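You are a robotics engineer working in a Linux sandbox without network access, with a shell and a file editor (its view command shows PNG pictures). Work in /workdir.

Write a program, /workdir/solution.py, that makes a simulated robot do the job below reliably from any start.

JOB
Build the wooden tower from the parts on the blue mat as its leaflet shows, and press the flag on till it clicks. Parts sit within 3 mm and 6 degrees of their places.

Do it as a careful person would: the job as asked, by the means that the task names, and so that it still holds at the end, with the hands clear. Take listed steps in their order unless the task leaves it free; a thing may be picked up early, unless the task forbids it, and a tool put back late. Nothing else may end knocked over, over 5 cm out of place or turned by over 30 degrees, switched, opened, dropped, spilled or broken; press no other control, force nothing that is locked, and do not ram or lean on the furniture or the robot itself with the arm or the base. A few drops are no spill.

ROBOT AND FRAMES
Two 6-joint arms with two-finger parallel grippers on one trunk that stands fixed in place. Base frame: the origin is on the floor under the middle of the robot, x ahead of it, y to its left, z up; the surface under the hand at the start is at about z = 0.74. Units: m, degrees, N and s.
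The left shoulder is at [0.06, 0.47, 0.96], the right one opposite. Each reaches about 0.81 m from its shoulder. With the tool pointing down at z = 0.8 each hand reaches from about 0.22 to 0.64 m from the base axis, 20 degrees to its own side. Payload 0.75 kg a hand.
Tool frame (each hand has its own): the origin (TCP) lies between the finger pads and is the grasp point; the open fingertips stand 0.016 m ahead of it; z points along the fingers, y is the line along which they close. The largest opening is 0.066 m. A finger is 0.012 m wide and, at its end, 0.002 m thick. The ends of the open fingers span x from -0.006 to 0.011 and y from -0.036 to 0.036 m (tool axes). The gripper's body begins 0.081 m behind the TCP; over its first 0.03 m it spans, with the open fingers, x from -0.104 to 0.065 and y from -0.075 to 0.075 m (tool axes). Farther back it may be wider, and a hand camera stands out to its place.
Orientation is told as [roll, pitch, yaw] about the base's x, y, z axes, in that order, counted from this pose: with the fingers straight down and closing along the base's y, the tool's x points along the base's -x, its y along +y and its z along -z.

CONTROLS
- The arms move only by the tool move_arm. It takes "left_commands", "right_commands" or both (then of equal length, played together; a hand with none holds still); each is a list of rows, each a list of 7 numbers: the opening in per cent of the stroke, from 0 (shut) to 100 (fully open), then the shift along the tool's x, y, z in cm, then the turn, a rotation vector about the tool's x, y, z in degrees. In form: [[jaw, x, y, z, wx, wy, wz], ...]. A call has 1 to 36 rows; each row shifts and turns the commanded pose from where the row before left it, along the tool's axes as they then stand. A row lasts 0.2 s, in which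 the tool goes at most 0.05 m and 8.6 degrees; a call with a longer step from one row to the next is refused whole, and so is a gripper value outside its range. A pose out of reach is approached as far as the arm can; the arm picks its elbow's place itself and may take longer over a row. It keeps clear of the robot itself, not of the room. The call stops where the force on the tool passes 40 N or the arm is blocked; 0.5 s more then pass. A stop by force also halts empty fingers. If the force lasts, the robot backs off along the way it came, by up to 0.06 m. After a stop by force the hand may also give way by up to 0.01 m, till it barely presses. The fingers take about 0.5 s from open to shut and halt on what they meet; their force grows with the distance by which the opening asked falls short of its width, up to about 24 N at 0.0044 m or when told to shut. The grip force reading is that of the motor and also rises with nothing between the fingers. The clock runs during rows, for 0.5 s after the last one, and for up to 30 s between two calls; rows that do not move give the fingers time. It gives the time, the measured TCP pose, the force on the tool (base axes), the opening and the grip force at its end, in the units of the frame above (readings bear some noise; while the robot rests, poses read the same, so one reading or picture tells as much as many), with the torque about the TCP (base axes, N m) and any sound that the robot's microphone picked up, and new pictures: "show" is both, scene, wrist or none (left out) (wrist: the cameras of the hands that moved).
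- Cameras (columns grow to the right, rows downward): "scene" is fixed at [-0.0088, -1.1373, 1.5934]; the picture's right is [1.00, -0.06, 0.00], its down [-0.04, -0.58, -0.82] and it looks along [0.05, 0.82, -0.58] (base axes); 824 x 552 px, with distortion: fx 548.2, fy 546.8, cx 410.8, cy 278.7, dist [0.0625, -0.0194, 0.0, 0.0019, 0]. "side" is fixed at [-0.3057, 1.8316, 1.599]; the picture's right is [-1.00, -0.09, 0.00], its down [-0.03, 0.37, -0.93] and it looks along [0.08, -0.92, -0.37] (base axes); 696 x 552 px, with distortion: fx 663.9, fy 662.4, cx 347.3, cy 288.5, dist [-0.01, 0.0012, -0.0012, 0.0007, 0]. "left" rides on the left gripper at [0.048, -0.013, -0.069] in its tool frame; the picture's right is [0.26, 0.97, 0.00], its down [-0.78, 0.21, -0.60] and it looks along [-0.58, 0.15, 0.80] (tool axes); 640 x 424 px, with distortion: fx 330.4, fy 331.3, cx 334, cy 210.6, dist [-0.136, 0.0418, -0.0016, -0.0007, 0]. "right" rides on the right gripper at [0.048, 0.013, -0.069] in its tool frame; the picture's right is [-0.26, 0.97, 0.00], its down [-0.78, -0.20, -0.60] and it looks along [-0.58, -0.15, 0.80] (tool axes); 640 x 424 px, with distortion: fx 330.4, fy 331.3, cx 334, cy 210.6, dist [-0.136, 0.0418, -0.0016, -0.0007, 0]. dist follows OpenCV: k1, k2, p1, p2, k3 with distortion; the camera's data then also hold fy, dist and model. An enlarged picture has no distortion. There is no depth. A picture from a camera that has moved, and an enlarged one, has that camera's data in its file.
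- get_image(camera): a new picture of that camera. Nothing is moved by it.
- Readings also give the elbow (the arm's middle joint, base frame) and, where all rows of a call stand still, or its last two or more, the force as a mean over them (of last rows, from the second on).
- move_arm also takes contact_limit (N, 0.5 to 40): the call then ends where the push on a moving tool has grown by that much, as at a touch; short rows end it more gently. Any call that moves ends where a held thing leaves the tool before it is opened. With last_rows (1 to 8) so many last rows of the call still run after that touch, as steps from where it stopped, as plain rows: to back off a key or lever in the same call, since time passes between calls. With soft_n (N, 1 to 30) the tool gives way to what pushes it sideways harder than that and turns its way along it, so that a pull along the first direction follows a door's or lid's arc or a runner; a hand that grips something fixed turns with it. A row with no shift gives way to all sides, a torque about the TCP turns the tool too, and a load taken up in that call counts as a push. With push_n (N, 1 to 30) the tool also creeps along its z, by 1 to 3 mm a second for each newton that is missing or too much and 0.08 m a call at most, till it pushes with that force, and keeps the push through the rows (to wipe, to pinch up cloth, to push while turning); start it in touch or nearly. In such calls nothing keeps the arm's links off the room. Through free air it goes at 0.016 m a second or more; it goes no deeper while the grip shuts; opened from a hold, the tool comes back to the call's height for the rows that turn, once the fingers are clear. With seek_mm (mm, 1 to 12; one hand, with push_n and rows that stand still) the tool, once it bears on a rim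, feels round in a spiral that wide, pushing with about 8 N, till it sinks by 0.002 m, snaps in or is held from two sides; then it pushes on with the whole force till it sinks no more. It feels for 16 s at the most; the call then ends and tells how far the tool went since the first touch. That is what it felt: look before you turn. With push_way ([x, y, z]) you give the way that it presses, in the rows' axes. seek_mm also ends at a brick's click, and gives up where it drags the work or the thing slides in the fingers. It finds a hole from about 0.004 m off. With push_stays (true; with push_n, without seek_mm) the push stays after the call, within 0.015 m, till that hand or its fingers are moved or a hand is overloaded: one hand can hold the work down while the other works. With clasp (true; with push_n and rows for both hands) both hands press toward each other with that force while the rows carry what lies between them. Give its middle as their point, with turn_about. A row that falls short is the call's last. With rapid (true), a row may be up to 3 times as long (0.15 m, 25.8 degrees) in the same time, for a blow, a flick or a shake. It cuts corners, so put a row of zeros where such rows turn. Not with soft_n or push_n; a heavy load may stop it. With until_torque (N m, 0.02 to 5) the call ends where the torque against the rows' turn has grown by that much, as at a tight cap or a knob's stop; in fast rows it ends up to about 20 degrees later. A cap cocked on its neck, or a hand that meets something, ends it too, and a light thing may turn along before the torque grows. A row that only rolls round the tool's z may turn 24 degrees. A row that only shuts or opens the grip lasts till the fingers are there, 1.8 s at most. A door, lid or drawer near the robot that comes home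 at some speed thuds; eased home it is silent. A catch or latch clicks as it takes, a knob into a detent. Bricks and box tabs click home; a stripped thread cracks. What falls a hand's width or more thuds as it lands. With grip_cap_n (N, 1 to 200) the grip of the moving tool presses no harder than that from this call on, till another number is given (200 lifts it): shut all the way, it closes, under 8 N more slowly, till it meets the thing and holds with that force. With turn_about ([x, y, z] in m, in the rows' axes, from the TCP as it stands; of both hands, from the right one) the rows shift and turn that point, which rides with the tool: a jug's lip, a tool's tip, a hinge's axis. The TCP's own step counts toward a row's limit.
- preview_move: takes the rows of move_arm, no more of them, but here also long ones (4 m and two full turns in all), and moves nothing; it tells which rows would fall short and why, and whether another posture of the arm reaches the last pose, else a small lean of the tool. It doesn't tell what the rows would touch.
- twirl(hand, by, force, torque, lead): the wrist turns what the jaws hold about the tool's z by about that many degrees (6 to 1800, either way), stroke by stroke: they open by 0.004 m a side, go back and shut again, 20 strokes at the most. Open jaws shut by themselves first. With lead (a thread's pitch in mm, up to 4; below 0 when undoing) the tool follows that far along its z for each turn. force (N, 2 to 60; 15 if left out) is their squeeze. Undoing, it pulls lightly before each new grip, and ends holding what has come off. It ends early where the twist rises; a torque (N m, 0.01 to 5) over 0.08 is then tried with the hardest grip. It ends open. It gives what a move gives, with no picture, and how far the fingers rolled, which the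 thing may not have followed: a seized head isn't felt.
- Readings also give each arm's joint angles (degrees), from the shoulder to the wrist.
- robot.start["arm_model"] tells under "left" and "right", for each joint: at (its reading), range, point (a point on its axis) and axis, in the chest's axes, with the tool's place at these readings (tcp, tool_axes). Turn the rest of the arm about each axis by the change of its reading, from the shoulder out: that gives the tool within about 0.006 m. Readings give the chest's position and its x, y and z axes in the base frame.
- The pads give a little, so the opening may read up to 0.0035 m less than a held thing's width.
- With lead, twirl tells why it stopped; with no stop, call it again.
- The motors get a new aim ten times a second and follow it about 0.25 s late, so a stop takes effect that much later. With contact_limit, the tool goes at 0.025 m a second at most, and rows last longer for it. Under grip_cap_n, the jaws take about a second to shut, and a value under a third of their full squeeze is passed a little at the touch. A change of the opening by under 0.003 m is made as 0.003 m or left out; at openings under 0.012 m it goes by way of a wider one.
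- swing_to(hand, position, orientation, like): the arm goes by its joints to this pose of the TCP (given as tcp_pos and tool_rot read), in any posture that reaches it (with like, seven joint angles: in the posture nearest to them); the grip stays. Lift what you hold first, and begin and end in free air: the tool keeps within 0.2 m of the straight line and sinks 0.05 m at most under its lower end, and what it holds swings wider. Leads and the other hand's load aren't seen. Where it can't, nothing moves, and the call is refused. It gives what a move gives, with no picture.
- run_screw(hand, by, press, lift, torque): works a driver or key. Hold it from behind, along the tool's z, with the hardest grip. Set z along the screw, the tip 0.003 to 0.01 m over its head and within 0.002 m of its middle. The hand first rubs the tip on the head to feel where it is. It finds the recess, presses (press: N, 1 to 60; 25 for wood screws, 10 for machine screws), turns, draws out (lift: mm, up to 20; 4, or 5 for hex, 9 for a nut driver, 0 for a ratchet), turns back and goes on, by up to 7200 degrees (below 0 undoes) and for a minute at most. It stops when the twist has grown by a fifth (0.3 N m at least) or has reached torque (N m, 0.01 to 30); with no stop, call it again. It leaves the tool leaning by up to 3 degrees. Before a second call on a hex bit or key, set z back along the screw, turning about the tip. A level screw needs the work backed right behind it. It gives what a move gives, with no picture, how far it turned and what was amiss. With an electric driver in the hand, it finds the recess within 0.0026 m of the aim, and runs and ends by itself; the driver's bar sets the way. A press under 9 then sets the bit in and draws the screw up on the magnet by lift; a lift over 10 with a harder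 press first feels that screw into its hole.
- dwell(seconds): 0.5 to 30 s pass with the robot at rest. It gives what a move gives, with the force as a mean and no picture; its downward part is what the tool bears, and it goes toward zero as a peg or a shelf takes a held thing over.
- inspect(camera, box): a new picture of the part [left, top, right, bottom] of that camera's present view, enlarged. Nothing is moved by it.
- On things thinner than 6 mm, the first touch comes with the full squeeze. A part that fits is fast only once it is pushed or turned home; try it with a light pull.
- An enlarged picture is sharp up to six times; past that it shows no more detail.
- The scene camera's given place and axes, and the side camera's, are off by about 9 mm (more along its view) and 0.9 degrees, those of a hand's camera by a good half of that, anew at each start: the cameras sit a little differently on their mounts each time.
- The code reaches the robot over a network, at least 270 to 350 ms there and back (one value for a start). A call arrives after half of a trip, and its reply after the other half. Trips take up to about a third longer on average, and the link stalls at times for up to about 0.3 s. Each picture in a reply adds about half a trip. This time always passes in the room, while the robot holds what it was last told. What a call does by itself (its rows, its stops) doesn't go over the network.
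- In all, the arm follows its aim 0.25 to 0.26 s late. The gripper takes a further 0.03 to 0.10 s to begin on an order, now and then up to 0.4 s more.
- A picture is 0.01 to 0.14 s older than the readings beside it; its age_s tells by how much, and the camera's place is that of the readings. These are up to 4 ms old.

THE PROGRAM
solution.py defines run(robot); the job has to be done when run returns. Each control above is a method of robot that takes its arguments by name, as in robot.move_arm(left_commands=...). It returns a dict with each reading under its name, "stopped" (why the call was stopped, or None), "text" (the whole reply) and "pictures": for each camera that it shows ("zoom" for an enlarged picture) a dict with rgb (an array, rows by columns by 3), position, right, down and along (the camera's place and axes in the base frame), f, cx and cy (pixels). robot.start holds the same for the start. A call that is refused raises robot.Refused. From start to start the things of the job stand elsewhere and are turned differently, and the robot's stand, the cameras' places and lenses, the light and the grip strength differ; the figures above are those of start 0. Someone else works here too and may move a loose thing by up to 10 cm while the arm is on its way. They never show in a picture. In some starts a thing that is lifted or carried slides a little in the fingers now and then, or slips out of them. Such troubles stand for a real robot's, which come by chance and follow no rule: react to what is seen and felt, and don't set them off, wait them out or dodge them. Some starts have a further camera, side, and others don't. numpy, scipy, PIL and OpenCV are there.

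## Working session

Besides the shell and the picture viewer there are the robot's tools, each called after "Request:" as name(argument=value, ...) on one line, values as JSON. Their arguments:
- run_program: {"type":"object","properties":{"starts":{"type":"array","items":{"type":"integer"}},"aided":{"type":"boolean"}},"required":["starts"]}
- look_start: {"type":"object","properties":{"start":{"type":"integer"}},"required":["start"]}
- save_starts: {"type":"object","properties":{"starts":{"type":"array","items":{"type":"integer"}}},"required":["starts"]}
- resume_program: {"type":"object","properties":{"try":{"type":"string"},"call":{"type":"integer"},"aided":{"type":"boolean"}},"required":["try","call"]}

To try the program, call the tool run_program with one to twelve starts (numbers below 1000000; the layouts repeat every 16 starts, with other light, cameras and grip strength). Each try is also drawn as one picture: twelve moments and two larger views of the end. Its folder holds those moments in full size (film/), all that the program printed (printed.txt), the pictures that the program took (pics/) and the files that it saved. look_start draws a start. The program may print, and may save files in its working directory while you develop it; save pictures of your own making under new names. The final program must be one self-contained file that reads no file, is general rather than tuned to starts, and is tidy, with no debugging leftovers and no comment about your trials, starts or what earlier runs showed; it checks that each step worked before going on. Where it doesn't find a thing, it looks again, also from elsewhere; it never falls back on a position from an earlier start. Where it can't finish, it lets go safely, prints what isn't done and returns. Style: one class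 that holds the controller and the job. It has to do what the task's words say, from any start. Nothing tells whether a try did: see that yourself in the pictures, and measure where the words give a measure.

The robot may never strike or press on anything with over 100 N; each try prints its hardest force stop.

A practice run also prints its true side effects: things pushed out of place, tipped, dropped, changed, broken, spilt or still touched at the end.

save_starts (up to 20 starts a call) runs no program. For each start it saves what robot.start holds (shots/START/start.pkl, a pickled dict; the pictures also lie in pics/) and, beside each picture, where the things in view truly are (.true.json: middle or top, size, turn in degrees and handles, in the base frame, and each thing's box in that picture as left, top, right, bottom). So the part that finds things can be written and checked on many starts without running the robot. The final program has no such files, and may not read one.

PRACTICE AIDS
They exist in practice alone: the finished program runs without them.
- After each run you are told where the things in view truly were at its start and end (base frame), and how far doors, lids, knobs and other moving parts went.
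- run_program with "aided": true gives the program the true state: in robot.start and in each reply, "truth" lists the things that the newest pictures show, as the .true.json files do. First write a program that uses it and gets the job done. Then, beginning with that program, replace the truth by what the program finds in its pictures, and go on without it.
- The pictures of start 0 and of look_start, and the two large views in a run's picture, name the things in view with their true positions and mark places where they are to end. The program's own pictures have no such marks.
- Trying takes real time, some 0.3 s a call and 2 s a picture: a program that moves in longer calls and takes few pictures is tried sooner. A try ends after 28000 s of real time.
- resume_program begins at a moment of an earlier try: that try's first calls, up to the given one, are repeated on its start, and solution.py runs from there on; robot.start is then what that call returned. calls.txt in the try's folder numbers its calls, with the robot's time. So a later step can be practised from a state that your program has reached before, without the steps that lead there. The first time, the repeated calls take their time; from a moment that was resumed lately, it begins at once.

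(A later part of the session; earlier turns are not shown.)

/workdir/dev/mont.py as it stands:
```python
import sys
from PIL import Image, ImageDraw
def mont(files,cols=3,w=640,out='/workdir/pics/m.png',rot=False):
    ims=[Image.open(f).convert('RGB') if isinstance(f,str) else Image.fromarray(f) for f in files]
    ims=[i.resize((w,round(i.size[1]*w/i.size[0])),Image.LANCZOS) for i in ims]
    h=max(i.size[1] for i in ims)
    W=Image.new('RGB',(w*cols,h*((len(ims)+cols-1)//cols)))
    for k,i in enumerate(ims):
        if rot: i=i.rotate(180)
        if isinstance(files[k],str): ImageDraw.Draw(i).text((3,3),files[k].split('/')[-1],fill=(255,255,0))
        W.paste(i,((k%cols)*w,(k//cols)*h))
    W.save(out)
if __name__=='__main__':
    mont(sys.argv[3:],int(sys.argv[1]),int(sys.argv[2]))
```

```bash
cd /workdir; cat src/a_base.py src/b_shapes.py
```

```text
"""Builds the wooden tower on the blue mat, guided by the two hand cameras.

Lengths are in millimetres and angles in radians, except in the calls to the robot.
A pose is a 4 x 4 matrix. A part's own origin lies in the middle of its foot.
"""
import itertools
from types import SimpleNamespace as Record

import cv2
import numpy as np
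from scipy.optimize import least_squares
from scipy.spatial import ConvexHull
from scipy.spatial.transform import Rotation

DEG = np.pi / 180
X, Y, Z = np.eye(3)
HANDS = ("left", "right")

# ---------------------------------------------------------------- poses


def unit(v):
    return v / (np.linalg.norm(v, axis=-1, keepdims=True) + 1e-12)


def pose(position=(0, 0, 0), turn=(0, 0, 0)):
    """Poses from positions and rotation vectors."""
    position, turn = np.asarray(position, float), np.asarray(turn, float)
    out = np.zeros(np.broadcast_shapes(position.shape, turn.shape)[:-1] + (4, 4))
    turned = Rotation.from_rotvec(turn.reshape(-1, 3)).as_matrix()
    out[..., :3, :3] = turned.reshape(turn.shape + (3,))
    out[..., :3, 3] = position
    out[..., 3, 3] = 1
    return out


def spin(axis, angle):
    return pose(turn=np.multiply.outer(angle, axis))


def inv(t):
    return np.linalg.inv(t)


def apply(t, points):
    return points @ np.swapaxes(t[..., :3, :3], -1, -2) + t[..., None, :3, 3]


def rotvec(t):
    turned = t[..., :3, :3]
    return Rotation.from_matrix(turned.reshape(-1, 3, 3)).as_rotvec().reshape(turned.shape[:-1])


def offset(start, end, point=(0, 0, 0)):
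    """Shift of a body's point and the body's turn between two poses, in the outer axes."""
    return np.concatenate([((end - start) @ np.r_[point, 1])[..., :3], rotvec(end @ inv(start))], -1)


def nudge(t, step, point=(0, 0, 0)):
    """The pose that lies by the given offset from t."""
    step, centre = np.asarray(step, float), (t @ np.r_[point, 1])[..., :3]
    return pose(centre + step[..., :3], step[..., 3:]) @ pose(-centre) @ t


def heading(t):
    return np.arctan2(t[..., 1, 0] - t[..., 0, 1], t[..., 0, 0] + t[..., 1, 1])


def grid(*axes):
    return np.stack(np.meshgrid(*axes, indexing="ij"), -1).reshape(-1, len(axes)).astype(float)


# ---------------------------------------------------------------- arm geometry

SHOULDER = {"left": np.array([60, 470, 960.0]), "right": np.array([60, -470, 960.0])}
JOINT_SIGN = {"left": np.array([-1, 1, 1, -1, 1, -1]), "right": np.ones(6)}
UPPER_ARM, FOREARM, HAND_LENGTH = np.array([60, 0, 300.0]), 300.0, 200.0
JOINT_LOW = np.array([-120, -70, 27, -125, 14, -170]) * DEG
JOINT_HIGH = np.array([120, 68, 160, 125, 121, 170]) * DEG
POINTING_DOWN = spin(Y, np.pi)


def arm_poses(hand, q):
    """Poses of the elbow, the wrist and the tool at the joint angles q."""
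    q = np.moveaxis(q, -1, 0)
    elbow = pose(SHOULDER[hand]) @ spin(Z, q[0]) @ spin(Y, q[1]) @ pose(UPPER_ARM)
    wrist = elbow @ spin(Y, q[2] - np.pi / 2) @ pose(FOREARM * X) @ spin(X, q[3])
    return elbow, wrist, wrist @ spin(Y, q[4]) @ spin(X, q[5]) @ pose(HAND_LENGTH * X, np.pi / 2 * Y)


def forward(hand, q):
    return arm_poses(hand, q)[2]


def jacobian(hand, q):
    return offset(forward(hand, q), forward(hand, q + 1e-6 * np.eye(6))).T / 1e-6


def backward(hand, tool):
    """Joint angles for tool poses, with the elbow up; the arm stretches toward what is too far."""
    x, y, z = np.moveaxis(tool[..., :3, 3] - HAND_LENGTH * tool[..., :3, 2] - SHOULDER[hand], -1, 0)
    upper, crank = np.linalg.norm(UPPER_ARM), np.arctan2(UPPER_ARM[0], UPPER_ARM[2])
    bend = np.arccos(np.clip((x * x + y * y + z * z - upper ** 2 - FOREARM ** 2) / (2 * upper * FOREARM), -1, 1))
    waist, elbow = np.arctan2(y, x), bend + crank
    lift = np.arctan2(np.hypot(x, y), z) - np.arctan2(FOREARM * np.sin(bend), upper + FOREARM * np.cos(bend)) - crank
    m = spin(Y, np.pi / 2 - lift - elbow) @ spin(Z, -waist) @ tool @ spin(Y, -np.pi / 2)
    return np.stack([waist, lift, elbow, np.arctan2(m[..., 1, 0], -m[..., 2, 0]),
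                     np.arccos(np.clip(m[..., 0, 0], -1, 1)), np.arctan2(m[..., 0, 1], m[..., 0, 2])], -1)


def joint_room(q):
    """How far the joint nearest to an end of its working range is from it."""
    return np.minimum(q - JOINT_LOW, JOINT_HIGH - q).min(-1)


def read_tool(reading, hand):
    turn = Rotation.from_euler("xyz", reading[hand + "_tool_rot"], degrees=True).as_rotvec()
    return pose(np.array(reading[hand + "_tcp_pos"]) * 1000, turn) @ POINTING_DOWN


def read_joints(reading, hand):
    """The joint readings, refined by the tool's position, which is read more finely."""
    q = np.delete(reading[hand + "_joint angles"], 2) * DEG * JOINT_SIGN[hand]
    weight = np.array([10, 10, 10, 1200, 1200, 1200.0])
    slope = jacobian(hand, q) * weight[:, None]
    miss = offset(forward(hand, q), read_tool(reading, hand)) * weight
    return q + np.linalg.solve(slope.T @ slope + 1e6 * np.eye(6), slope.T @ miss)


# ---------------------------------------------------------------- shapes
#
# A piece is a pair of lists: convex solids, each given by its corners, and edges,
# each given by its two ends, the normals of the faces on either side, and its kind.

CREASE, PRINTED, OUTLINE = range(3)


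def square(width, z, x=0, y=0, depth=None):
    half = np.array([width, depth or width]) / 2
    return np.c_[np.array([[-1, -1], [1, -1], [1, 1], [-1, 1]]) * half + [x, y], np.full(4, z)]


def circle(diameter, z, sides=24):
    angle = np.arange(sides) * 2 * np.pi / sides
    return np.c_[diameter / 2 * np.cos(angle), diameter / 2 * np.sin(angle), np.full(sides, z)]


def loft(*rings, hole=False, stands=False, smooth=()):
    """The solid, or the hole, that a stack of rings spans."""
    solids, edges, faces = [], [], [np.tile(Z if stands or hole else -Z, (len(rings[0]), 1))]
    for low, high in zip(rings, rings[1:]):
        normal = unit(np.cross(np.roll(low + high, -1, 0) - low - high, high - low)) * (-1 if hole else 1)
        faces.append(normal)
        solids += [] if hole else [np.r_[low, high]]
        edges += zip(low, high, normal, np.roll(normal, 1, 0), itertools.repeat(OUTLINE if len(low) > 4 else CREASE))
    faces.append(np.tile(Z, (len(rings[0]), 1)))
    for k, ring in enumerate(rings):
        kind = OUTLINE if k in smooth else CREASE
        edges += zip(ring, np.roll(ring, -1, 0), faces[k], faces[k + 1], itertools.repeat(kind))
    return solids, edges


def plate(width, bottom, top, holes=()):
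    """A square plate with holes, each given as x, y, width and depth."""
    solids, edges = [], loft(square(width, bottom), square(width, top), stands=bottom > 0)[1]
    for x, y, w, d in holes:
        edges += loft(square(w, bottom, x, y, d), square(w, top, x, y, d), hole=True)[1]
    cuts = np.unique([-width / 2, width / 2] + [x + side * w / 2 for x, _, w, _ in holes for side in (-1, 1)])
    for x0, x1 in zip(cuts, cuts[1:]):
        gaps = [y + side * d / 2 for x, y, w, d in holes for side in (-1, 1) if abs(x0 + x1 - 2 * x) < w]
        ends = sorted(gaps + [-width / 2, width / 2])
        solids += [grid((x0, x1), span, (bottom, top)) for span in zip(ends[::2], ends[1::2])]
    return solids, edges


def corner_holes(distance, width):
    return [(x, y, width, width) for x, y in grid((-distance, distance), (-distance, distance))]


def peg(width, z, height, bevel, at=0):
    return loft(square(width, z, at, at), square(width, z + height - bevel, at, at),
                square(width - 2 * bevel, z + height, at, at), stands=True)


def socket(width):
    """The rim of a square hole in the underside."""
    rim = square(width, 0)
    return [], [(a, b, -Z, -Z, CREASE) for a, b in zip(rim, np.roll(rim, 1, 0))]


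def truss(foot, foot_height, top, height, rows, lean=0, bevel=0):
    """A leg or a shaft: an upright foot under a tapering body with a printed lattice."""
    low, high = square(foot, foot_height), square(top, height, lean, lean)
    sole = [square(foot - 2 * bevel, 0)] if bevel else []
    solids, edges = loft(*sole, square(foot, bevel), low, high)
    levels = np.linspace(0.011, 0.985, rows + 1)[:, None]
    for k in range(4):
        normal = unit(np.cross(low[k] - low[k - 1], high[k] - low[k]))
        a, b = (low[i] + levels * (high[i] - low[i]) for i in (k - 1, k))
        a, b = a + 0.052 * (b - a), b + 0.052 * (a - b)
        lines = [*zip(a[:-1], b[1:]), *zip(b[:-1], a[1:]), *zip(a[1:-1], b[1:-1])]
        edges += [(p, q, normal, normal, PRINTED) for p, q in lines]
    return solids, edges


def arch(outer, inner, spring, outer_rise, inner_rise, thickness):
    angle, side = np.linspace(0, np.pi, 11), thickness / 2 * Y
    curves = [np.r_[[r * X], np.c_[r * np.cos(angle), 0 * angle, spring + rise * np.sin(angle)], [-r * X]]
              for r, rise in ((outer, outer_rise), (inner, inner_rise))]
    edges = [(curves[0][k] + s, curves[1][k] + s, -Z, unit(s), CREASE) for k in (0, -1) for s in (side, -side)]
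    for curve, sign in zip(curves, (1, -1)):
        normal = np.r_[[-Z], sign * unit(np.cross(Y, np.diff(curve, axis=0))), [-Z]]
        for k, point in enumerate(curve):
            edges.append((point - side, point + side, normal[k], normal[k + 1], OUTLINE if point[2] else CREASE))
            edges += [(curve[k - 1] + s, point + s, normal[k], unit(s), CREASE) for s in (side, -side) if k]
    blocks = [np.r_[curves[0][k:k + 2], curves[1][k:k + 2]] for k in range(len(angle) + 1)]
    return [np.r_[block + side, block - side] for block in blocks], edges


def cloth(near, far, bottom, top):
    """The flag's three upright stripes."""
    lines = [([x, 0, bottom], [x, 0, top]) for x in np.linspace(near, far, 4)[1:]]
    lines += [([near, 0, z], [far, 0, z]) for z in (bottom, top)]
    return [grid((near, far), (-0.3, 0.3), (bottom, top))], [
        (p + 0.3 * n, q + 0.3 * n, n, n, CREASE) for p, q in lines for n in (Y, -Y)]


def finger(side):
    """One finger of the shut gripper, in the tool's axes. Only the edges near its tip are matched."""
    def section(z, x0, x1, y0, y1):
        return square(x1 - x0, z, (x0 + x1) / 2, side * (y0 + y1) / 2, y1 - y0)

    tip, middle = section(15.8, -1.4, 8.4, 0, 1.74), section(-18.2, -13.6, 14.9, 3.6, 17.5)
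    knee, root = section(-52, -28, 29, 5, 26), section(-72, -24, 22, 5, 26)
    solids, edges = loft(middle, tip)
    return solids + [np.r_[middle, knee], np.r_[knee, root]], edges[:4] + edges[8:]


def make_shape(*pieces, spacing=2.0):
    """Samples the edges of the pieces and keeps the bounding planes of their solids."""
    solids = [solid for piece in pieces for solid in piece[0]]
    start, end, first, second, kind = map(np.array, zip(*(edge for piece in pieces for edge in piece[1])))
    counts = np.maximum(1, np.round(np.linalg.norm(end - start, axis=1) / spacing)).astype(int)
    edge = np.repeat(np.arange(len(counts)), counts)
    share = np.concatenate([(np.arange(count) + 0.5) / count for count in counts])[:, None]
    planes = [np.unique(ConvexHull(solid).equations.round(5), axis=0) for solid in solids]
    corners = np.concatenate(solids)
    centre = (corners.min(0) + corners.max(0)) / 2
    return Record(points=start[edge] + share * (end - start)[edge], along=unit(end - start)[edge],
                  normals=np.array([first[edge], second[edge]]), kind=kind[edge], solids=solids,
                  planes=np.array([np.resize(p, (max(map(len, planes)), 4)) for p in planes]),
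                  corners=corners, centre=centre, radius=np.linalg.norm(corners - centre, axis=1).max())


BASE_SLOTS = [(60, 0, 12.8, 54.8), (-60, 0, 12.8, 54.8), (0, 60, 54.8, 12.8), (0, -60, 54.8, 12.8)]
DECK_WELL = [(0, 0, 26, 26)]
SHAPES = {
    "base": make_shape(loft(square(147.4, 0), square(150, 1.3), square(150, 8)),
                       plate(150, 8, 14, corner_holes(49, 32.8) + BASE_SLOTS), spacing=4),
    "large leg": make_shape(truss(32, 15.6, 22.2, 60, 3, 14.7, 1.2), peg(8, 60, 6.1, 1.8, 14.7)),
    "arch": make_shape(arch(27, 17.15, 16.1, 27.1, 19.4, 11.8)),
    "large deck": make_shape(plate(100, 0, 7, corner_holes(34.2, 9.6) + DECK_WELL),
                             plate(96, 7, 11.9, corner_holes(27, 20.8) + DECK_WELL), spacing=3),
    "small leg": make_shape(truss(20, 13.3, 14.1, 45.9, 3, 8.8, 1.2), peg(7, 45.9, 6.1, 1.8, 8.8)),
    "small deck": make_shape(plate(58, 0, 7, corner_holes(18.1, 8.3)), plate(54, 7, 11.9, [(0, 0, 35, 35)])),
    "wide shaft": make_shape(truss(34, 13.2, 26.1, 41.9, 2, 0, 1.2), peg(12, 41.9, 8, 1.4)),
    "middle shaft": make_shape(truss(26, 9.3, 20.2, 38.5, 3), peg(9.1, 38.5, 8.1, 1.4), socket(12.8)),
    "narrow shaft": make_shape(truss(20, 9.3, 16, 34.5, 3), peg(7, 34.5, 8.1, 1.4), socket(10.2)),
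    "cabin": make_shape(loft(square(26, 0), square(26, 11.9)), peg(7.1, 11.9, 7.1, 1.2), socket(8.2), spacing=1.5),
    "dome": make_shape(loft(circle(19, 0), circle(19, 9.8), circle(17.1, 13.9), circle(12, 17), smooth=(1, 2)),
                       loft(circle(5, 17, 12), circle(5, 22, 12), circle(3.2, 23, 12), stands=True),
                       socket(7.4), spacing=1.2),
    "flag": make_shape(loft(circle(14, 0), circle(14, 10.2)), cloth(1, 19.5, 23.4, 35.5),
                       loft(circle(1.7, 10.2, 8), circle(1.7, 36.4, 8), stands=True), spacing=1.2),
}
FINGERS = {side: make_shape(finger(side), spacing=1) for side in (-1, 1)}


def fingers_at(tool, opening):
    return [(FINGERS[side], tool @ pose(side * opening / 2 * Y)) for side in (-1, 1)]
```

```bash
cd /workdir; cat src/c_vision.py src/e_ctrl.py
```

```text
# ---------------------------------------------------------------- matching shapes to pictures
#
# A body is a pair of a shape and its pose. A spread holds the standard deviations
# of a pose: three of the shape's centre and three of its turn, in the base's axes.


def make_view(picture, camera, cover=()):
    """A picture without distortion, the camera's pose, and the bodies that hide things in it."""
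    rgb, focal, middle = picture["rgb"], picture["f"], np.array([picture["cx"], picture["cy"]])
    if "dist" in picture:
        lens, ideal = (np.array([[focal, 0, middle[0]], [0, fy, middle[1]], [0, 0, 1]]) for fy in (picture["fy"], focal))
        maps = cv2.initUndistortRectifyMap(lens, np.array(picture["dist"]), None, ideal, rgb.shape[1::-1], cv2.CV_32FC1)
        rgb = cv2.remap(rgb, *maps, cv2.INTER_CUBIC)
    return Record(rgb=rgb.astype("f4"), focal=focal, middle=middle, size=np.array(rgb.shape[1::-1]),
                  camera=camera, eye=camera[:3, 3], cover=list(cover), filtered={})


def project(view, points):
    """Pixels of points, and the points in the camera's axes."""
    local = (points - view.eye) @ view.camera[:3, :3]
    return local[..., :2] / np.maximum(local[..., 2:], 1) * view.focal + view.middle, local


def in_picture(view, pixels, margin=4):
    return ((pixels > margin) & (pixels < view.size - 1 - margin)).all(-1)


def pixels_per_mm(view, point):
    return view.focal / max(project(view, point)[1][2], 20)


def silhouette(view, bodies):
    mask = np.zeros(view.rgb.shape[:2], np.uint8)
    for shape, at in bodies:
        for solid in shape.solids:
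            pixels = project(view, apply(at, solid))[0].clip(-9000, 9000)
            cv2.fillConvexPoly(mask, cv2.convexHull(pixels.round().astype(np.int32)), 1)
    return mask


def hidden(points, eye, bodies):
    """Which of the points the bodies hide from the eye."""
    out = np.zeros(len(points), bool)
    for shape, at in bodies:
        back = inv(at)
        start = apply(back, points)
        ray = unit(apply(back, eye[None]) - start)
        near = np.flatnonzero(~out & (np.linalg.norm(np.cross(shape.centre - start, ray), axis=1) < shape.radius))
        normals = np.swapaxes(shape.planes[..., :3], 1, 2)
        height = (start[near] + 0.5 * ray[near]) @ normals + shape.planes[:, None, :, 3] + 0.02
        rate = ray[near] @ normals + 1e-9
        reach = -height / rate
        out[near] = (np.where(rate < 0, reach, 0).max(2).clip(0) < np.where(rate > 0, reach, 1e4).min(2)).any(0)
    return out


def facing(shape, at, eye):
    """Indices of the edge points that would show if nothing stood before them."""
    first, second = (shape.normals * unit(apply(inv(at), eye[None]) - shape.points)).sum(2)
    return np.flatnonzero(np.select([shape.kind == PRINTED, shape.kind == OUTLINE],
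                                    [first > 0.22, first * second < 0], np.maximum(first, second) > 0.02))


def edge_points(view, bodies, cover=None):
    """The edge points of the bodies in the picture; with a cover, only those that nothing hides."""
    points, along, kind = [], [], []
    for shape, at in bodies:
        index = facing(shape, at, view.eye)
        points.append(apply(at, shape.points[index]))
        along.append(shape.along[index] @ at[:3, :3].T)
        kind.append(shape.kind[index])
    points, along, kind = map(np.concatenate, (points, along, kind))
    if cover is not None:
        keep = in_picture(view, project(view, points)[0])
        keep[keep] = ~hidden(points[keep], view.eye, bodies + cover)
        points, along, kind = points[keep], along[keep], kind[keep]
    pixels, local = project(view, points)
    run = (project(view, points + 0.01 * along)[0] - pixels) / 0.01
    normal, scale = unit(run[:, ::-1] * [1, -1]), view.focal / np.maximum(local[:, 2:], 1)
    slope = (np.c_[normal, -(normal * (pixels - view.middle)).sum(1) / view.focal] * scale) @ view.camera[:3, :3].T
    return Record(points=points, pixels=pixels, normal=normal, slope=slope, printed=kind == PRINTED,
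                  weight=np.minimum(1, np.linalg.norm(run, axis=1) / scale[:, 0]))


def derivatives(view, blur):
    """The colours' two slopes and the brightness's three curvatures, relative to the light nearby."""
    if blur not in view.filtered:
        smooth = cv2.GaussianBlur(view.rgb, (0, 0), blur)
        light = cv2.blur(smooth, (int(4 * blur) * 2 + 1,) * 2) + 25
        grey = smooth[..., :2].mean(2)
        bends = np.dstack([cv2.Sobel(grey, -1, *order, scale=blur ** 2 / 4) for order in ((2, 0), (1, 1), (0, 2))])
        view.filtered[blur] = [cv2.Sobel(smooth, -1, *order, scale=blur / 8) / light for order in ((1, 0), (0, 1))]
        view.filtered[blur].append(bends / light[..., :2].mean(2, keepdims=True))
    return view.filtered[blur]


def edge_offers(view, edges, reach):
    """For each edge point, the offsets and strengths of the best like-running edges of the picture near it."""
    blur = 1.2 if reach < 12 else 2.4
    steps = np.arange(-int(2 * reach / blur) - 1, int(2 * reach / blur) + 2) * blur / 2
    normal = edges.normal[:, None, None]
    taps = (edges.pixels[:, None, None] + steps[:, None, None] * normal
            + np.array([[-2], [0], [2]]) * blur * normal[..., ::-1] * [1, -1])
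    gx, gy, bend = (cv2.remap(layer, taps.astype("f4").reshape(len(taps), -1, 2), None, cv2.INTER_LINEAR)
                    .reshape(len(taps), -1, 3, 3).mean(2) for layer in derivatives(view, blur))
    a, b = edges.normal.T[..., None]
    xx, xy, yy = np.moveaxis(bend, 2, 0)
    printed = edges.printed[:, None]
    across = np.where(printed, xx * a * a + 2 * xy * a * b + yy * b * b,
                      np.linalg.norm(gx * a[..., None] + gy * b[..., None], axis=2))
    astray = np.where(printed, abs(xx * b * b - 2 * xy * a * b + yy * a * a) + abs((yy - xx) * a * b + xy * (a * a - b * b)),
                      np.linalg.norm(gy * a[..., None] - gx * b[..., None], axis=2))
    before, here, after = across[:, :-2], across[:, 1:-1], across[:, 2:]
    peak = (here > before) & (here >= after)
    offsets = steps[1:-1] + peak * blur / 4 * (before - after) / np.minimum(before + after - 2 * here, -1e-9)
    strength = np.maximum(across - 1.5 * astray, 0)[:, 1:-1] * peak
    strength = strength ** 2 / (strength ** 2 + 0.02 ** 2) * np.sqrt(strength / (strength.max(1, keepdims=True) + 1e-9))
    best = np.argsort(-strength, 1)[:, :4]
    return np.take_along_axis(offsets, best, 1), np.take_along_axis(strength, best, 1)


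def agree(offsets, strength, expected, width):
    """The offset that each edge point most likely has, and the belief that it has been found at all."""
    belief = strength * np.exp(-0.5 * ((offsets - expected[:, None]) / width) ** 2)
    total = belief.sum(1)
    return (belief * offsets).sum(1) / (total + 1e-9), total / (total + 0.15)


def fit(view, shape, guess, spread, widths=(3, 2, 1.4, 1, 1), start=None, cover=(), attached=()):
    """Lays a shape's edges, and those of the bodies attached to it, onto the picture's.

    The result holds the pose, the share of the visible edges that were found (score),
    the number of visible edge points (seen) and the weight of the evidence (information).
    """
    at, prior = guess if start is None else start, np.diag(np.asarray(spread, float) ** -2)
    for width in widths:
        edges = edge_points(view, [(shape, at)] + [(s, at @ t) for s, t in attached], view.cover + list(cover))
        if len(edges.points) < 8:
            return Record(pose=at, score=0.0, seen=0, information=0 * prior)
        offers = edge_offers(view, edges, 3 * width)
        slope = np.c_[edges.slope, np.cross(edges.points - apply(at, shape.centre[None]), edges.slope)]
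        pull, step = prior @ offset(at, guess, shape.centre), np.zeros(6)
        for _ in range(5):
            offsets, belief = agree(*offers, slope @ step, width)
            weighted = slope.T * belief * edges.weight * 0.4 / width ** 2
            step = np.linalg.solve(weighted @ slope + prior, weighted @ offsets + pull)
        at = nudge(at, step, shape.centre)
    score = np.average(agree(*offers, slope @ step, 1.0)[1], weights=edges.weight)
    return Record(pose=at, score=score, seen=len(slope), information=weighted @ slope)


def edge_likeness(view, slack):
    """For eight directions, how much each pixel looks like lying within slack of such an edge."""
    if ("likeness", slack) not in view.filtered:
        gx, gy, _ = derivatives(view, 1.2)
        covered = cv2.dilate(silhouette(view, view.cover), np.ones((9, 9))) > 0
        layers = []
        for a, b in zip(np.cos(np.arange(8) * np.pi / 8).tolist(), np.sin(np.arange(8) * np.pi / 8).tolist()):
            edge = (np.linalg.norm(gx * a + gy * b, axis=2) - 2 * np.linalg.norm(gy * a - gx * b, axis=2)).clip(0) ** 2
            edge = cv2.dilate(edge / (edge + 0.03 ** 2), cv2.getStructuringElement(cv2.MORPH_ELLIPSE, (slack | 1,) * 2))
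            layers.append(np.where(covered, 0.2, cv2.GaussianBlur(edge, (0, 0), slack / 2.5)))
        view.filtered["likeness", slack] = np.pad(layers, ((0, 0), (1, 1), (1, 1)), constant_values=0.2)
    return view.filtered["likeness", slack]


def rate(view, bodies, shifts, slack, cover=None):
    """A quick score of the bodies for each of many small shifts."""
    edges = edge_points(view, bodies, cover)
    if not len(edges.points):
        return np.zeros(len(shifts))
    some = np.linspace(0, len(edges.points) - 1, min(90, len(edges.points))).astype(int)
    layers = edge_likeness(view, slack)
    layer = np.round(np.arctan2(*edges.normal[some].T[::-1]) * 8 / np.pi).astype(int) % 8
    x, y, z = (project(view, edges.points[some])[1].T[:, None].astype("f4")
               + (shifts @ view.camera[:3, :3]).T[..., None].astype("f4"))
    column, row = ((v / z * float(view.focal) + float(mid + 1.5)).astype(np.int32).clip(0, size + 1)
                   for v, mid, size in zip((x, y), view.middle, view.size))
    return layers[layer, row, column].mean(1)


def search(view, shape, guess, spread, cover=(), attached=(), tries=3):
    """Like fit, for a guess that may be too far off for the nearest edges to be the right ones."""
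    scale = pixels_per_mm(view, apply(guess, shape.centre[None])[0])
    pitch = np.clip(max(spread[:3]) / 3, 3 / scale, 10 / scale)

    def around(deviations, step):
        steps = grid(*(np.arange(-n, n + 1) for n in (2.5 * np.array(deviations) / step).astype(int))) * step
        steps = steps[np.linalg.norm(steps / deviations, axis=1) < 2.8]
        return steps, 0.005 * ((steps / deviations) ** 2).sum(1)

    (shifts, shift_cost), found = around(spread[:3], pitch), []
    for turn, turn_cost in zip(*around(spread[3:], max(2 * pitch / shape.radius, max(spread[3:]) / 4))):
        at = nudge(guess, np.r_[0, 0, 0, turn], shape.centre)
        scores = rate(view, [(shape, at)] + [(s, at @ t) for s, t in attached], shifts,
                      int(np.ceil(pitch * scale / 2) * 2 - 1), list(cover) or None) - shift_cost - turn_cost
        found += [(scores[k], pose(shifts[k]) @ at) for k in np.argsort(-scores)[:tries]]
    starts = [guess] + [at for _, at in sorted(found, key=lambda entry: -entry[0])[:tries]]
    widths = np.geomspace(max(2.0, 0.5 * pitch * scale), 1, 5)
    return max((fit(view, shape, guess, spread, widths, at, cover, attached) for at in starts), key=lambda f: f.score)


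# ---------------------------------------------------------------- the controller and the job

TABLE = 740.0
FULL_OPENING = 66.1
FRICTION = np.array([0.3, 0.62, 0.3, 0.15, 0.15, 0.2]) * DEG
PARKED = np.array([0, -12, 100, 0, 92, 0]) * DEG


def sag(hand, q):
    """By how much the joints must be aimed beyond q to bear the arm's weight there."""
    elbow, wrist, tool = (frame[..., :3, 3] for frame in arm_poses(hand, q))
    outward = np.stack([np.cos(q[..., 0]), np.sin(q[..., 0]), 0 * q[..., 0]], -1)
    upper, fore, reach = (((b - a) * outward).sum(-1) for a, b in ((SHOULDER[hand], elbow), (elbow, wrist), (wrist, tool)))
    zero = 0 * upper
    return -DEG * np.stack([zero, (upper + fore + reach / 3) / 370, (fore + reach / 3) / 800, zero, reach / 300, zero], -1)


class TowerBuilder:
    def __init__(self, robot):
        self.robot = robot
        self.table = TABLE
        self.arms = {hand: Record(hand=hand, error=np.zeros(6), bias=np.zeros(6), friction=FRICTION.copy(),
                                  aim=None, jaw=FULL_OPENING, held=None) for hand in HANDS}
        self.note(robot.start)

    # ------------------------------------------------------------ moving

    def note(self, reading):
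        for hand, arm in self.arms.items():
            arm.q, arm.opening = read_joints(reading, hand), reading[hand + "_width"] * 1000
        self.reading = reading
        return reading

    def tool(self, arm):
        """Where the tool truly is."""
        return forward(arm.hand, arm.q + arm.error)

    def joints(self, arm, tool):
        """The readings at which the tool truly has this pose."""
        return backward(arm.hand, tool) - arm.error

    def anchor(self, arm):
        """Makes the commanded pose, from which all rows count, a known one."""
        arm.aim = arm.q + sag(arm.hand, arm.q) + arm.bias
        aim = forward(arm.hand, arm.aim)
        turn = Rotation.from_rotvec(rotvec(aim @ POINTING_DOWN)).as_euler("xyz", degrees=True)
        self.note(self.robot.swing_to(hand=arm.hand, position=(aim[:3, 3] / 1000).tolist(), orientation=turn.tolist()))

    def send(self, arm, aims, **options):
        """Leads the commanded pose through these joint angles, a row for each or as many as it takes."""
        path = [arm.aim]
        for aim in aims:
            step = offset(*forward(arm.hand, np.array([path[-1], aim])))
            count = max(np.linalg.norm(step[:3]) / 45, np.linalg.norm(step[3:]) / (8 * DEG), 1)
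            path += list(np.linspace(path[-1], aim, int(np.ceil(count)) + 1)[1:])
        poses = forward(arm.hand, np.array(path))
        steps = inv(poses[:-1]) @ poses[1:]
        rows = np.c_[np.full(len(steps), 100 * arm.jaw / FULL_OPENING).clip(0, 100), steps[:, :3, 3] / 10, rotvec(steps) / DEG]
        for part in np.array_split(rows, -(-len(rows) // 36)):
            if self.note(self.robot.move_arm(**{arm.hand + "_commands": part.tolist()}, **options))["stopped"]:
                arm.aim = arm.q + sag(arm.hand, arm.q) + arm.bias
                return False
        arm.aim = path[-1]
        return True

    def follow(self, arm, path, learn=True, **options):
        """Moves through these readings, aiming beyond them by the sag and the friction of each joint."""
        path = np.r_[[arm.q], path]
        way = np.sign(np.diff(path, axis=0)) * (np.ptp(path, axis=0) > 0.03 * DEG)
        aims = path + sag(arm.hand, path) + arm.bias + arm.friction * np.r_[0.8 * way[:1], way]
        if not self.send(arm, np.r_[aims, aims[-1:]], **options):
            return False
        if learn:
            short = (path[-1] - arm.q).clip(-0.6 * DEG, 0.6 * DEG) * abs(way[-1])
            arm.bias += 0.5 * short
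            arm.friction = (arm.friction + 0.1 * short * way[-1]).clip(0.4 * FRICTION, 2 * FRICTION)
        return True

    def travel(self, arm, tool):
        goal = self.joints(arm, tool)
        step = offset(self.tool(arm), tool)
        count = 2 + int(max(np.linalg.norm(step[:3]) / 32, abs(goal - arm.q).max() / (6 * DEG)))
        share = np.arange(1, count + 1) / count
        return self.follow(arm, arm.q + np.outer(share - 0.1 * np.sin(2 * np.pi * share), goal - arm.q))

    def stroke(self, arm, tool, pace=12.0, **options):
        """Moves the tool along a straight line, by pace in each row."""
        start = self.tool(arm)
        step = offset(start, tool)
        count = int(np.ceil(max(np.linalg.norm(step[:3]) / pace, np.linalg.norm(step[3:]) / (6 * DEG), 1)))
        poses = nudge(start, np.outer(np.arange(1, count + 1) / count, step))
        return self.follow(arm, self.joints(arm, poses), **options)

    def grip(self, arm, opening, **options):
        arm.jaw = opening
        return self.send(arm, [arm.aim] * 2, **options)

    def park(self, arm):
        self.travel(arm, forward(arm.hand, PARKED))

    # ------------------------------------------------------------ looking

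    def view(self, arm, picture, q=None):
        tool = forward(arm.hand, (arm.q if q is None else q) + arm.error)
        return make_view(picture, tool @ arm.mount, fingers_at(tool, arm.opening))

    def snapshot(self, arm):
        return self.robot.get_image(camera=arm.hand)["pictures"][arm.hand]

    def find_mount(self, arm, pictures):
        """Finds where the camera sits on the hand, from the fingers in its pictures."""
        given, camera = self.robot.start["pictures"][arm.hand], np.eye(4)
        camera[:3] = np.c_[given["right"], given["down"], given["along"], np.array(given["position"]) * 1000]
        mount = inv(read_tool(self.robot.start, arm.hand)) @ pose(camera[:3, 3], rotvec(camera))
        view = make_view({**given, "rgb": np.mean([picture["rgb"] for picture in pictures], 0, "f4")}, mount)
        (far, far_at), (near, near_at) = fingers_at(np.eye(4), arm.opening)
        spread, attached = [5, 3.5, 5] + [0.4 * DEG] * 3, [(far, inv(near_at) @ far_at)]
        found = search(view, near, near_at, spread, attached=attached, tries=6)
        found = fit(view, near, near_at, spread, start=found.pose, attached=attached)
        arm.mount = near_at @ inv(found.pose) @ mount
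        return found.score

    def viewpoints(self, arm, target, distances):
        """Tool poses in reach from which the camera has the target above the fingertips."""
        yaw, tilt, side, distance = grid(np.arange(-90, 91, 15) * DEG, np.arange(0, 46, 5) * DEG,
                                         np.arange(-30, 31, 10) * DEG, distances).T
        turned = spin(Z, yaw) @ spin(Y, -tilt) @ spin(X, side) @ POINTING_DOWN
        seen = arm.mount[:3, 3] + np.outer(distance, arm.mount[:3, :3] @ unit(np.array([0, -0.27, 1])))
        tools = pose(target) @ turned @ pose(-seen)
        return tools[(joint_room(self.joints(arm, tools)) > 4 * DEG) & (tools[:, 2, 3] > self.table + 130)]
```

```bash
cd /workdir; cat dev/lib.py dev/hook.py dev/x_common.py dev/x_drag.py dev/mk.sh
```

```text
import sys,glob,pickle,json,time,os
sys.path.insert(0,'/workdir/dev')
for _f in sorted(glob.glob('/workdir/src/[a-y]_*.py')): exec(compile(open(_f).read(),_f,'exec'))
from mont import mont
np.set_printoptions(precision=2,suppress=True,linewidth=200)
U=np.array([1,1,1,1/DEG,1/DEG,1/DEG])
def draw(v,bodies,img=None,k=1,cover=(),col=None):
    img=cv2.resize(v.rgb,None,fx=k,fy=k,interpolation=cv2.INTER_CUBIC).clip(0,255).astype('u1') if img is None else img
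    e=edge_points(v,list(bodies),list(cover))
    for p,a,K in zip((e.pixels+.5)*k-.5,e.normal,e.printed):
        t=np.array([a[1],-a[0]])*1.5
        cv2.line(img,tuple(((p-t)*16).astype(int)),tuple(((p+t)*16).astype(int)),col or [(0,255,255),(255,0,0)][int(K)],1,cv2.LINE_AA,4)
    return img
def campose(p):
    T=np.eye(4); T[:3,:3]=Rotation.from_matrix(np.c_[p['right'],p['down'],p['along']]).as_matrix(); T[:3,3]=np.array(p['position'])*1000; return T
def load(run):
    d=run if os.path.isdir(str(run)) else sorted(glob.glob('/workdir/runs/%03d_*'%run))[0]
    L=pickle.load(open(d+'/log.pkl','rb'))
    for n,kw,r in L:
        for p in r['pictures'].values(): p['rgb']=cv2.imdecode(p['rgb'],1)
    return L
class Dummy:
    class Refused(Exception): pass
    def __init__(s,L): s.start=L[0][2]
def shots(L):
    out=[]; last=None
    for i,(n,kw,r) in enumerate(L):
        if 'left_tcp_pos' in r: last=r
        if n in('get_image','inspect') and kw['camera'] in HANDS:
            h=kw['camera']; out.append(Record(i=i,hand=h,q=read_joints(last,h),opening=last[h+'_width']*1000,pic=list(r['pictures'].values())[0],r=last))
    return out

import pickle, time
class Recorder:
    def __init__(s,robot): s.r=robot; s.start=robot.start; s.Refused=robot.Refused; s.log=[('start',{},s.slim(robot.start))]; s.t0=time.time()
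    def slim(s,r):
        r=dict(r); r['pictures']={k:{**p,'rgb':cv2.imencode('.png',np.ascontiguousarray(p['rgb']))[1]} for k,p in (r.get('pictures') or {}).items()}; return r
    def __getattr__(s,name):
        def call(**kw):
            r=getattr(s.r,name)(**kw); s.log.append((name,kw,s.slim(r))); return r
        return call
    def save(s): pickle.dump(s.log,open('log.pkl','wb')); print('real time %.0f s, %d calls'%(time.time()-s.t0,len(s.log)))
MOVES=[]
_follow=TowerBuilder.follow
def follow_(s,arm,path,*a,**k):
    q0=arm.q; ok=_follow(s,arm,path,*a,**k); MOVES.append((arm.hand,q0,np.array(path),arm.aim.copy(),arm.q.copy(),ok,len(s.robot.log) if hasattr(s.robot,'log') else 0)); return ok
TowerBuilder.follow=follow_
np.set_printoptions(precision=2,suppress=True,linewidth=200)
U=np.array([1,1,1,1/DEG,1/DEG,1/DEG])
def run(robot):
    rec=Recorder(robot)
    try: main(rec)
    finally: rec.save(); pickle.dump(MOVES,open('moves.pkl','wb'))
def setup0(robot,first=True):
    b=TowerBuilder(robot)
    for h,arm in b.arms.items():
        b.find_mount(arm,[robot.start['pictures'][h]]); b.anchor(arm)
    b.arms['left'].error=np.array([0.46,-0.28,0.13,-2.05,0.02,0.37])*DEG; b.arms['right'].error=np.array([0.93,-0.03,0.25,-3.17,0.03,-2.06])*DEG
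    return b
def zoom(b,arm,bodies,pad=25):
    p=b.robot.start['pictures'][arm.hand]; cam=b.tool(arm)@arm.mount
    P=apply(inv(cam),np.concatenate([apply(t,s.corners) for s,t in bodies])); n=P[:,:2]/P[:,2:]; r2=(n*n).sum(1,keepdims=True)
    px=n*(1-.136*r2+.042*r2*r2)*p['f']+[p['cx'],p['cy']]; lo,hi=px.min(0)-pad,px.max(0)+pad
    half=np.array([1.51,1])*np.clip(max((hi-lo)/[1.51,1])/2,36,211); c=np.clip((lo+hi)/2,half,[640,424]-half)
    return b.view(arm,b.robot.inspect(camera=arm.hand,box=np.r_[c-half,c+half].round().astype(int).tolist())['pictures']['zoom'])
def graspat(point,k,roll=0,tilt=0):
    return pose(point)@spin(Z,k*np.pi/2)@spin(X,roll*DEG)@spin(Y,-tilt*DEG)@POINTING_DOWN@pose([-3.5,0,-13])
def anyyaw(v,shape,T,reach=20):
    sh=np.c_[grid(np.arange(-reach,reach+1,1.5),np.arange(-reach,reach+1,1.5)),np.zeros(len(np.arange(-reach,reach+1,1.5))**2)]; c=[]
    for a in np.arange(0,360,10)*DEG:
        t=nudge(T,[0,0,0,0,0,a],shape.centre); s=rate(v,[(shape,t)],sh,5); c.append((s.max(),pose(sh[s.argmax()])@t))
    c.sort(key=lambda e:-e[0])
    return max((fit(v,shape,t,[5,5,2,.01,.01,.1],(4,3,2,1.5,1,1)) for s,t in c[:6]),key=lambda f:f.score)
def look_at(b,arm,name,T,reach=25,dist=(200,230)):
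    V=b.viewpoints(arm,T[:3,3],dist); b.travel(arm,V[np.linalg.norm(rotvec(V@POINTING_DOWN)*[1,1,.2],axis=1).argmin()])
    v=b.view(arm,b.snapshot(arm)); f=anyyaw(v,SHAPES[name],T,reach); print(name,'found',round(f.score,2),f.pose[:3,3],heading(f.pose@inv(T))/DEG); return f.pose
def pick(b,arm,name,T,g,w,lift=90):
    sh=SHAPES[name]; arm.jaw=min(w,FULL_OPENING); b.travel(arm,pose(90*Z)@T@g); b.stroke(arm,T@g@pose(-35*Z),20)
    v=zoom(b,arm,[(sh,T)]); f=search(v,sh,T,[2,2,1.5,.007,.007,.03]); print('  close',round(f.score,2),offset(T,f.pose)*U); T=f.pose
    b.stroke(arm,T@g@pose(-12*Z)); b.stroke(arm,T@g,6); print('  at',offset(T@g,b.tool(arm))*U); t0=b.tool(arm); b.grip(arm,0); print('  width',arm.opening)
    ok=b.stroke(arm,pose(lift*Z)@b.tool(arm),20) if lift else True
    return inv(t0)@T,ok
def main(robot):
    b=setup0(robot); arm=b.arms['right']; b.park(b.arms['left'])
    B=look_at(b,arm,'base',pose([533,-97,740]),10,(260,)); B=pose([*B[:2,3],740],[0,0,(heading(B)+np.pi/4)%(np.pi/2)-np.pi/4]); print(B[:3,3],heading(B)/DEG)
    g=graspat((0,-70.7,12),0,0,0); print(b.joints(arm,B@g)/DEG)
    H,ok=pick(b,arm,'base',B,g,20,0); zoom(b,arm,[(SHAPES['base'],B)])
    for k in range(3):
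        goal=pose([-25,0,0])@b.tool(arm); b.stroke(arm,goal,6); print('drag',offset(goal,b.tool(arm))*U,b.reading['right_wrist_force'],arm.opening)
    v=zoom(b,arm,[(SHAPES['base'],b.tool(arm)@H)]); f=search(v,SHAPES['base'],b.tool(arm)@H,[4,4,1.5,.007,.007,.05]); print(f.score,offset(b.tool(arm)@H,f.pose)*U)
    b.grip(arm,20); b.stroke(arm,pose(100*Z)@b.tool(arm),20); arm.jaw=FULL_OPENING
    B=look_at(b,arm,'base',f.pose,10,(260,)); B=pose([*B[:2,3],740],[0,0,(heading(B)+np.pi/4)%(np.pi/2)-np.pi/4]); print(B[:3,3],heading(B)/DEG)
    A=look_at(b,arm,'arch',pose([374,-262,740])); A=pose([*A[:2,3],740],[0,0,(heading(A)+np.pi/2)%np.pi-np.pi/2])
    H,ok=pick(b,arm,'arch',A,graspat((0,0,36),0),28); sh=SHAPES['arch']; bs=SHAPES['base']; seat=pose([0,-60,8])
    def measure():
        nonlocal H,B
        P=b.tool(arm)@H; v=zoom(b,arm,[(sh,P)],45); f=search(v,sh,P,[1.5,1.5,1.5,.03,.03,.03],cover=[(bs,B)]); H=inv(b.tool(arm))@f.pose
        g=search(v,bs,B,[2,2,1.5,.006,.006,.01],cover=[(sh,f.pose)]); B=g.pose; e=offset(np.eye(4),inv(B@seat)@f.pose)*U
        print('   meas %.2f %.2f'%(f.score,g.score),e,np.sqrt(np.diag(np.linalg.inv(g.information)))[:3]); return e
    b.travel(arm,pose(60*Z)@B@seat@inv(H))
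    for trial in range(8):
        print('trial',trial); b.stroke(arm,B@seat@pose([np.random.randn()*2,np.random.randn()*2,22])@inv(H),10); b.stroke(arm,B@seat@pose(10*Z)@inv(H),6); measure()
        goal=B@seat@pose(7.5*Z)@inv(H)
        for k in range(4):
            b.stroke(arm,goal,6); e=offset(goal@H,b.tool(arm)@H)*U; print('   settle',e)
            if np.hypot(*e[:2])<.3 and abs(e[5])<.3: break
        measure(); goal=B@seat@pose(1*Z)@inv(H); ok=b.stroke(arm,goal,2); print('   push',ok,offset(goal@H,b.tool(arm)@H)*U,b.reading['right_wrist_force']); measure()
        if not b.stroke(arm,pose(12*Z)@b.tool(arm),6): break
#!/bin/bash
# usage: mk.sh [exp.py]  (no argument: the final program)
cd /workdir
if [ -z "$1" ]; then cat src/[a-z]_*.py > solution.py; else cat src/[a-y]_*.py dev/hook.py "$@" > solution.py; fi
python3 -c "import ast;ast.parse(open('solution.py').read())" && wc -l solution.py
```

```bash
cd /workdir; cat runs/012_start0/printed.txt | head -80; ls runs/012_start0 runs/012_start0/pics | head -80; cat runs/012_start0/calls.txt | head -40
```

```text
base found 0.82 [531.35 -99.46 741.13] 5.989504838775889
[531.35 -99.46 740.  ] 5.989504838775888
[31.01 58.11 51.69  3.17 69.95 28.01]
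  close 0.19 [-1.28 -4.36  1.2   0.38 -0.09 -0.74]
  at [ 0.03  0.32 -0.92  0.15 -0.05 -0.01]
  width 0.0
drag [ 4.53 -3.06  1.44  0.15 -0.41 -0.43] [13.7, 7.0, -4.2] 0.0
drag [ 1.57 -1.62  0.59  0.14 -0.06  0.17] [10.0, 4.4, -3.8] 0.0
drag [ 0.91 -0.49  0.31 -0.07 -0.27 -0.21] [11.0, 5.7, -3.7] 0.0
0.10066266828157812 [-6.52  4.2  -1.01 -0.04  0.04  1.47]
base found 0.19 [ 468.25 -118.77  748.41] -108.94938845353424
[ 468.25 -118.77  740.  ] -12.756788031238
arch found 0.78 [ 372.89 -264.77  739.44] -51.45775453079854
  close 0.84 [-0.36  0.48  1.12 -0.17  0.15  0.05]
  at [ 0.25 -0.28 -0.74  0.15 -0.14  0.04]
  width 11.5
trial 0
   meas 0.81 0.15 [-0.98  0.77  9.11  1.65  0.1  -0.28] [0.4  0.46 2.79]
   settle [ 0.83  0.54  1.88  0.2  -0.2   0.12]
   settle [ 0.62  0.25  0.6   0.07 -0.15  0.11]
   settle [ 0.14 -0.02  0.41 -0.01 -0.04  0.01]
   meas 0.83 0.21 [-2.37  0.86  8.36 -0.07  0.26 -0.32] [0.33 0.54 2.49]
   push True [-0.85  0.49  0.05  0.1   0.13 -0.16] [3.5, 4.7, 8.9]
   meas 0.81 0.24 [-4.93  0.31  1.18 -0.54  0.52 -0.51] [0.58 1.02 5.62]
trial 1
   meas 0.81 0.22 [-1.15  4.79 10.32  0.24 -0.44 -0.41] [0.33 0.31 1.16]
   settle [-1.67 -0.61 -0.22 -0.23  0.09  0.18]
   settle [ 0.62  0.57  0.04 -0.12  0.06  0.26]
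   settle [-0.31  0.04 -0.37  0.21  0.01  0.  ]
   settle [-0.79 -0.83 -0.24 -0.    0.08 -0.16]
   meas 0.81 0.18 [-0.79  0.54  8.12 -0.12  0.05 -0.09] [0.42 0.44 3.22]
   push True [-0.01  0.78  5.41  0.01  0.04  0.12] [-4.2, -2.3, 9.9]
   meas 0.81 0.26 [-0.62  0.54  7.15 -0.26  0.23 -0.1 ] [0.33 0.37 2.25]
trial 2
   meas 0.81 0.19 [-0.78  0.99  8.64  0.1   0.17  0.12] [0.36 0.4  1.99]
   settle [-0.37 -1.49 -1.1  -0.07  0.29 -0.2 ]
   settle [-0.96 -0.38 -0.56 -0.37  0.09  0.16]
   settle [ 1.11  1.33  0.78  0.3  -0.4   0.35]
   settle [ 0.25 -0.43 -0.11  0.01 -0.02 -0.06]
   meas 0.81 0.20 [-0.66  1.81  7.38 -0.05  0.23 -0.29] [0.39 0.32 1.86]
   push True [ 0.3   1.93  5.29  0.14  0.22 -0.1 ] [2.1, 1.2, 11.4]
   meas 0.80 0.19 [-0.63  1.7   6.52 -0.07  0.41 -0.43] [0.49 0.34 2.18]
trial 3
   meas 0.79 0.20 [-0.81  0.7   8.37  0.12 -0.09  0.19] [0.4  0.28 1.66]
   settle [-1.92 -0.53 -1.11 -0.34  0.51  0.15]
   settle [ 1.19  0.28  0.68 -0.   -0.31 -0.33]
   settle [-0.83 -0.76 -1.24 -0.08  0.31 -0.14]
   settle [ 0.29  0.01  0.78 -0.05 -0.14  0.09]
   meas 0.75 0.22 [-1.39  0.76  8.5  -0.04  0.21 -0.05] [0.37 0.34 1.96]
   push True [-0.42  1.08  5.28  0.19  0.05  0.37] [-3.7, -1.2, 11.0]
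   meas 0.80 0.26 [-6.92  0.76  6.05  0.19  0.49 -0.2 ] [0.38 0.38 1.66]
trial 4
   meas 0.79 0.30 [-1.14  0.52 10.65  0.01 -0.23 -0.38] [0.33 0.29 1.39]
   settle [-0.65  0.49 -0.15  0.01  0.   -0.19]
   settle [-0.24  0.31 -0.12 -0.08  0.12 -0.21]
   settle [ 0.93  0.26  0.36  0.09 -0.12 -0.09]
   settle [ 0.06 -0.89  0.04 -0.09 -0.02  0.08]
   meas 0.81 0.33 [-0.43  0.25  6.24 -0.11  0.29 -0.74] [0.33 0.29 1.37]
   push True [0.03 0.79 4.94 0.09 0.1  0.12] [-3.8, -2.6, 9.8]
   meas 0.79 0.35 [-0.53  0.13  5.62 -0.15  0.56 -0.72] [0.3  0.29 1.28]
trial 5
   meas 0.80 0.33 [-0.38  0.31  7.06 -0.28  0.33 -0.66] [0.33 0.28 1.28]
   settle [ 0.65  0.29  1.22  0.14 -0.37 -0.39]
   settle [-0.05 -1.45 -1.27 -0.16  0.16  0.18]
   settle [ 2.91  1.36  2.57  0.46 -0.66  0.13]
   settle [ 0.53  0.78  0.33  0.1  -0.19 -0.12]
   meas 0.77 0.31 [ 0.81  0.29  8.15  0.09 -0.17 -0.43] [0.31 0.26 1.28]
   push True [ 0.35 -0.11  4.63  0.05 -0.1  -0.29] [-6.6, -4.4, 9.6]
   meas 0.78 0.34 [-0.97  0.37  6.11  0.07  0.35 -0.47] [0.31 0.29 1.36]
trial 6
   meas 0.79 0.34 [-0.84  0.65  8.22 -0.41  0.42  0.13] [0.33 0.28 1.32]
   settle [ 0.36  0.82  0.11 -0.12  0.07  0.15]
   settle [-0.29  0.12  0.    0.07 -0.17  0.11]
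   settle [-1.52 -0.42 -0.51 -0.14  0.38 -0.03]
   settle [ 0.8  -0.22  1.01  0.11 -0.33  0.1 ]
   meas 0.81 0.29 [0.22 0.64 9.63 0.16 0.   0.12] [0.31 0.25 1.31]
   push True [ 0.62  0.82  6.85  0.07 -0.24  0.16] [-3.7, -2.7, 12.7]
   meas 0.79 0.28 [-0.02  1.65  8.98 -0.44  0.33  0.38] [0.34 0.28 1.29]
trial 7
   meas 0.80 0.27 [-0.11  0.57  9.51  0.37 -0.19 -0.02] [0.53 0.27 1.75]
runs/012_start0:
calls.txt
film
film.png
log.pkl
moves.pkl
pics
printed.txt
solution.py

runs/012_start0/pics:
000_left.json
000_left.png
000_right.json
000_right.png
000_scene.json
000_scene.png
000_side.json
000_side.png
006_right.json
006_right.png
010_zoom.json
010_zoom.png
015_zoom.json
015_zoom.png
020_zoom.json
020_zoom.png
025_right.json
025_right.png
028_right.json
028_right.png
032_zoom.json
032_zoom.png
042_zoom.json
042_zoom.png
047_zoom.json
047_zoom.png
050_zoom.json
050_zoom.png
055_zoom.json
055_zoom.png
061_zoom.json
061_zoom.png
063_zoom.json
063_zoom.png
068_zoom.json
068_zoom.png
074_zoom.json
074_zoom.png
077_zoom.json
077_zoom.png
082_zoom.json
082_zoom.png
088_zoom.json
088_zoom.png
090_zoom.json
090_zoom.png
095_zoom.json
095_zoom.png
101_zoom.json
101_zoom.png
103_zoom.json
103_zoom.png
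108_zoom.json
108_zoom.png
114_zoom.json
114_zoom.png
116_zoom.json
116_zoom.png
121_zoom.json
121_zoom.png
127_zoom.json
127_zoom.png
129_zoom.json
129_zoom.png
134_zoom.json
134_zoom.png
139_zoom.json
139_zoom.png
142_zoom.json
1 1.3 s swing_to
2 2.6 s swing_to
3 6.0 s move_arm
4 8.9 s move_arm
5 9.2 s get_image
6 12.3 s move_arm
7 14.1 s move_arm
8 14.6 s inspect
9 16.8 s move_arm
10 18.6 s move_arm
11 20.0 s move_arm
12 20.4 s inspect
13 22.8 s move_arm
14 25.1 s move_arm
15 27.5 s move_arm
16 27.9 s inspect
17 29.8 s move_arm
18 32.1 s move_arm
19 34.4 s move_arm
20 34.8 s get_image
21 38.8 s move_arm
22 39.3 s get_image
23 43.5 s move_arm
24 45.4 s move_arm
25 45.8 s inspect
26 47.8 s move_arm
27 49.6 s move_arm
28 51.5 s move_arm
29 53.7 s move_arm
30 56.7 s move_arm
31 58.9 s move_arm
32 60.7 s move_arm
33 61.1 s inspect
34 63.1 s move_arm
35 64.6 s move_arm
36 66.0 s move_arm
37 66.4 s inspect
38 69.1 s move_arm
39 69.5 s inspect
40 71.7 s move_arm
```

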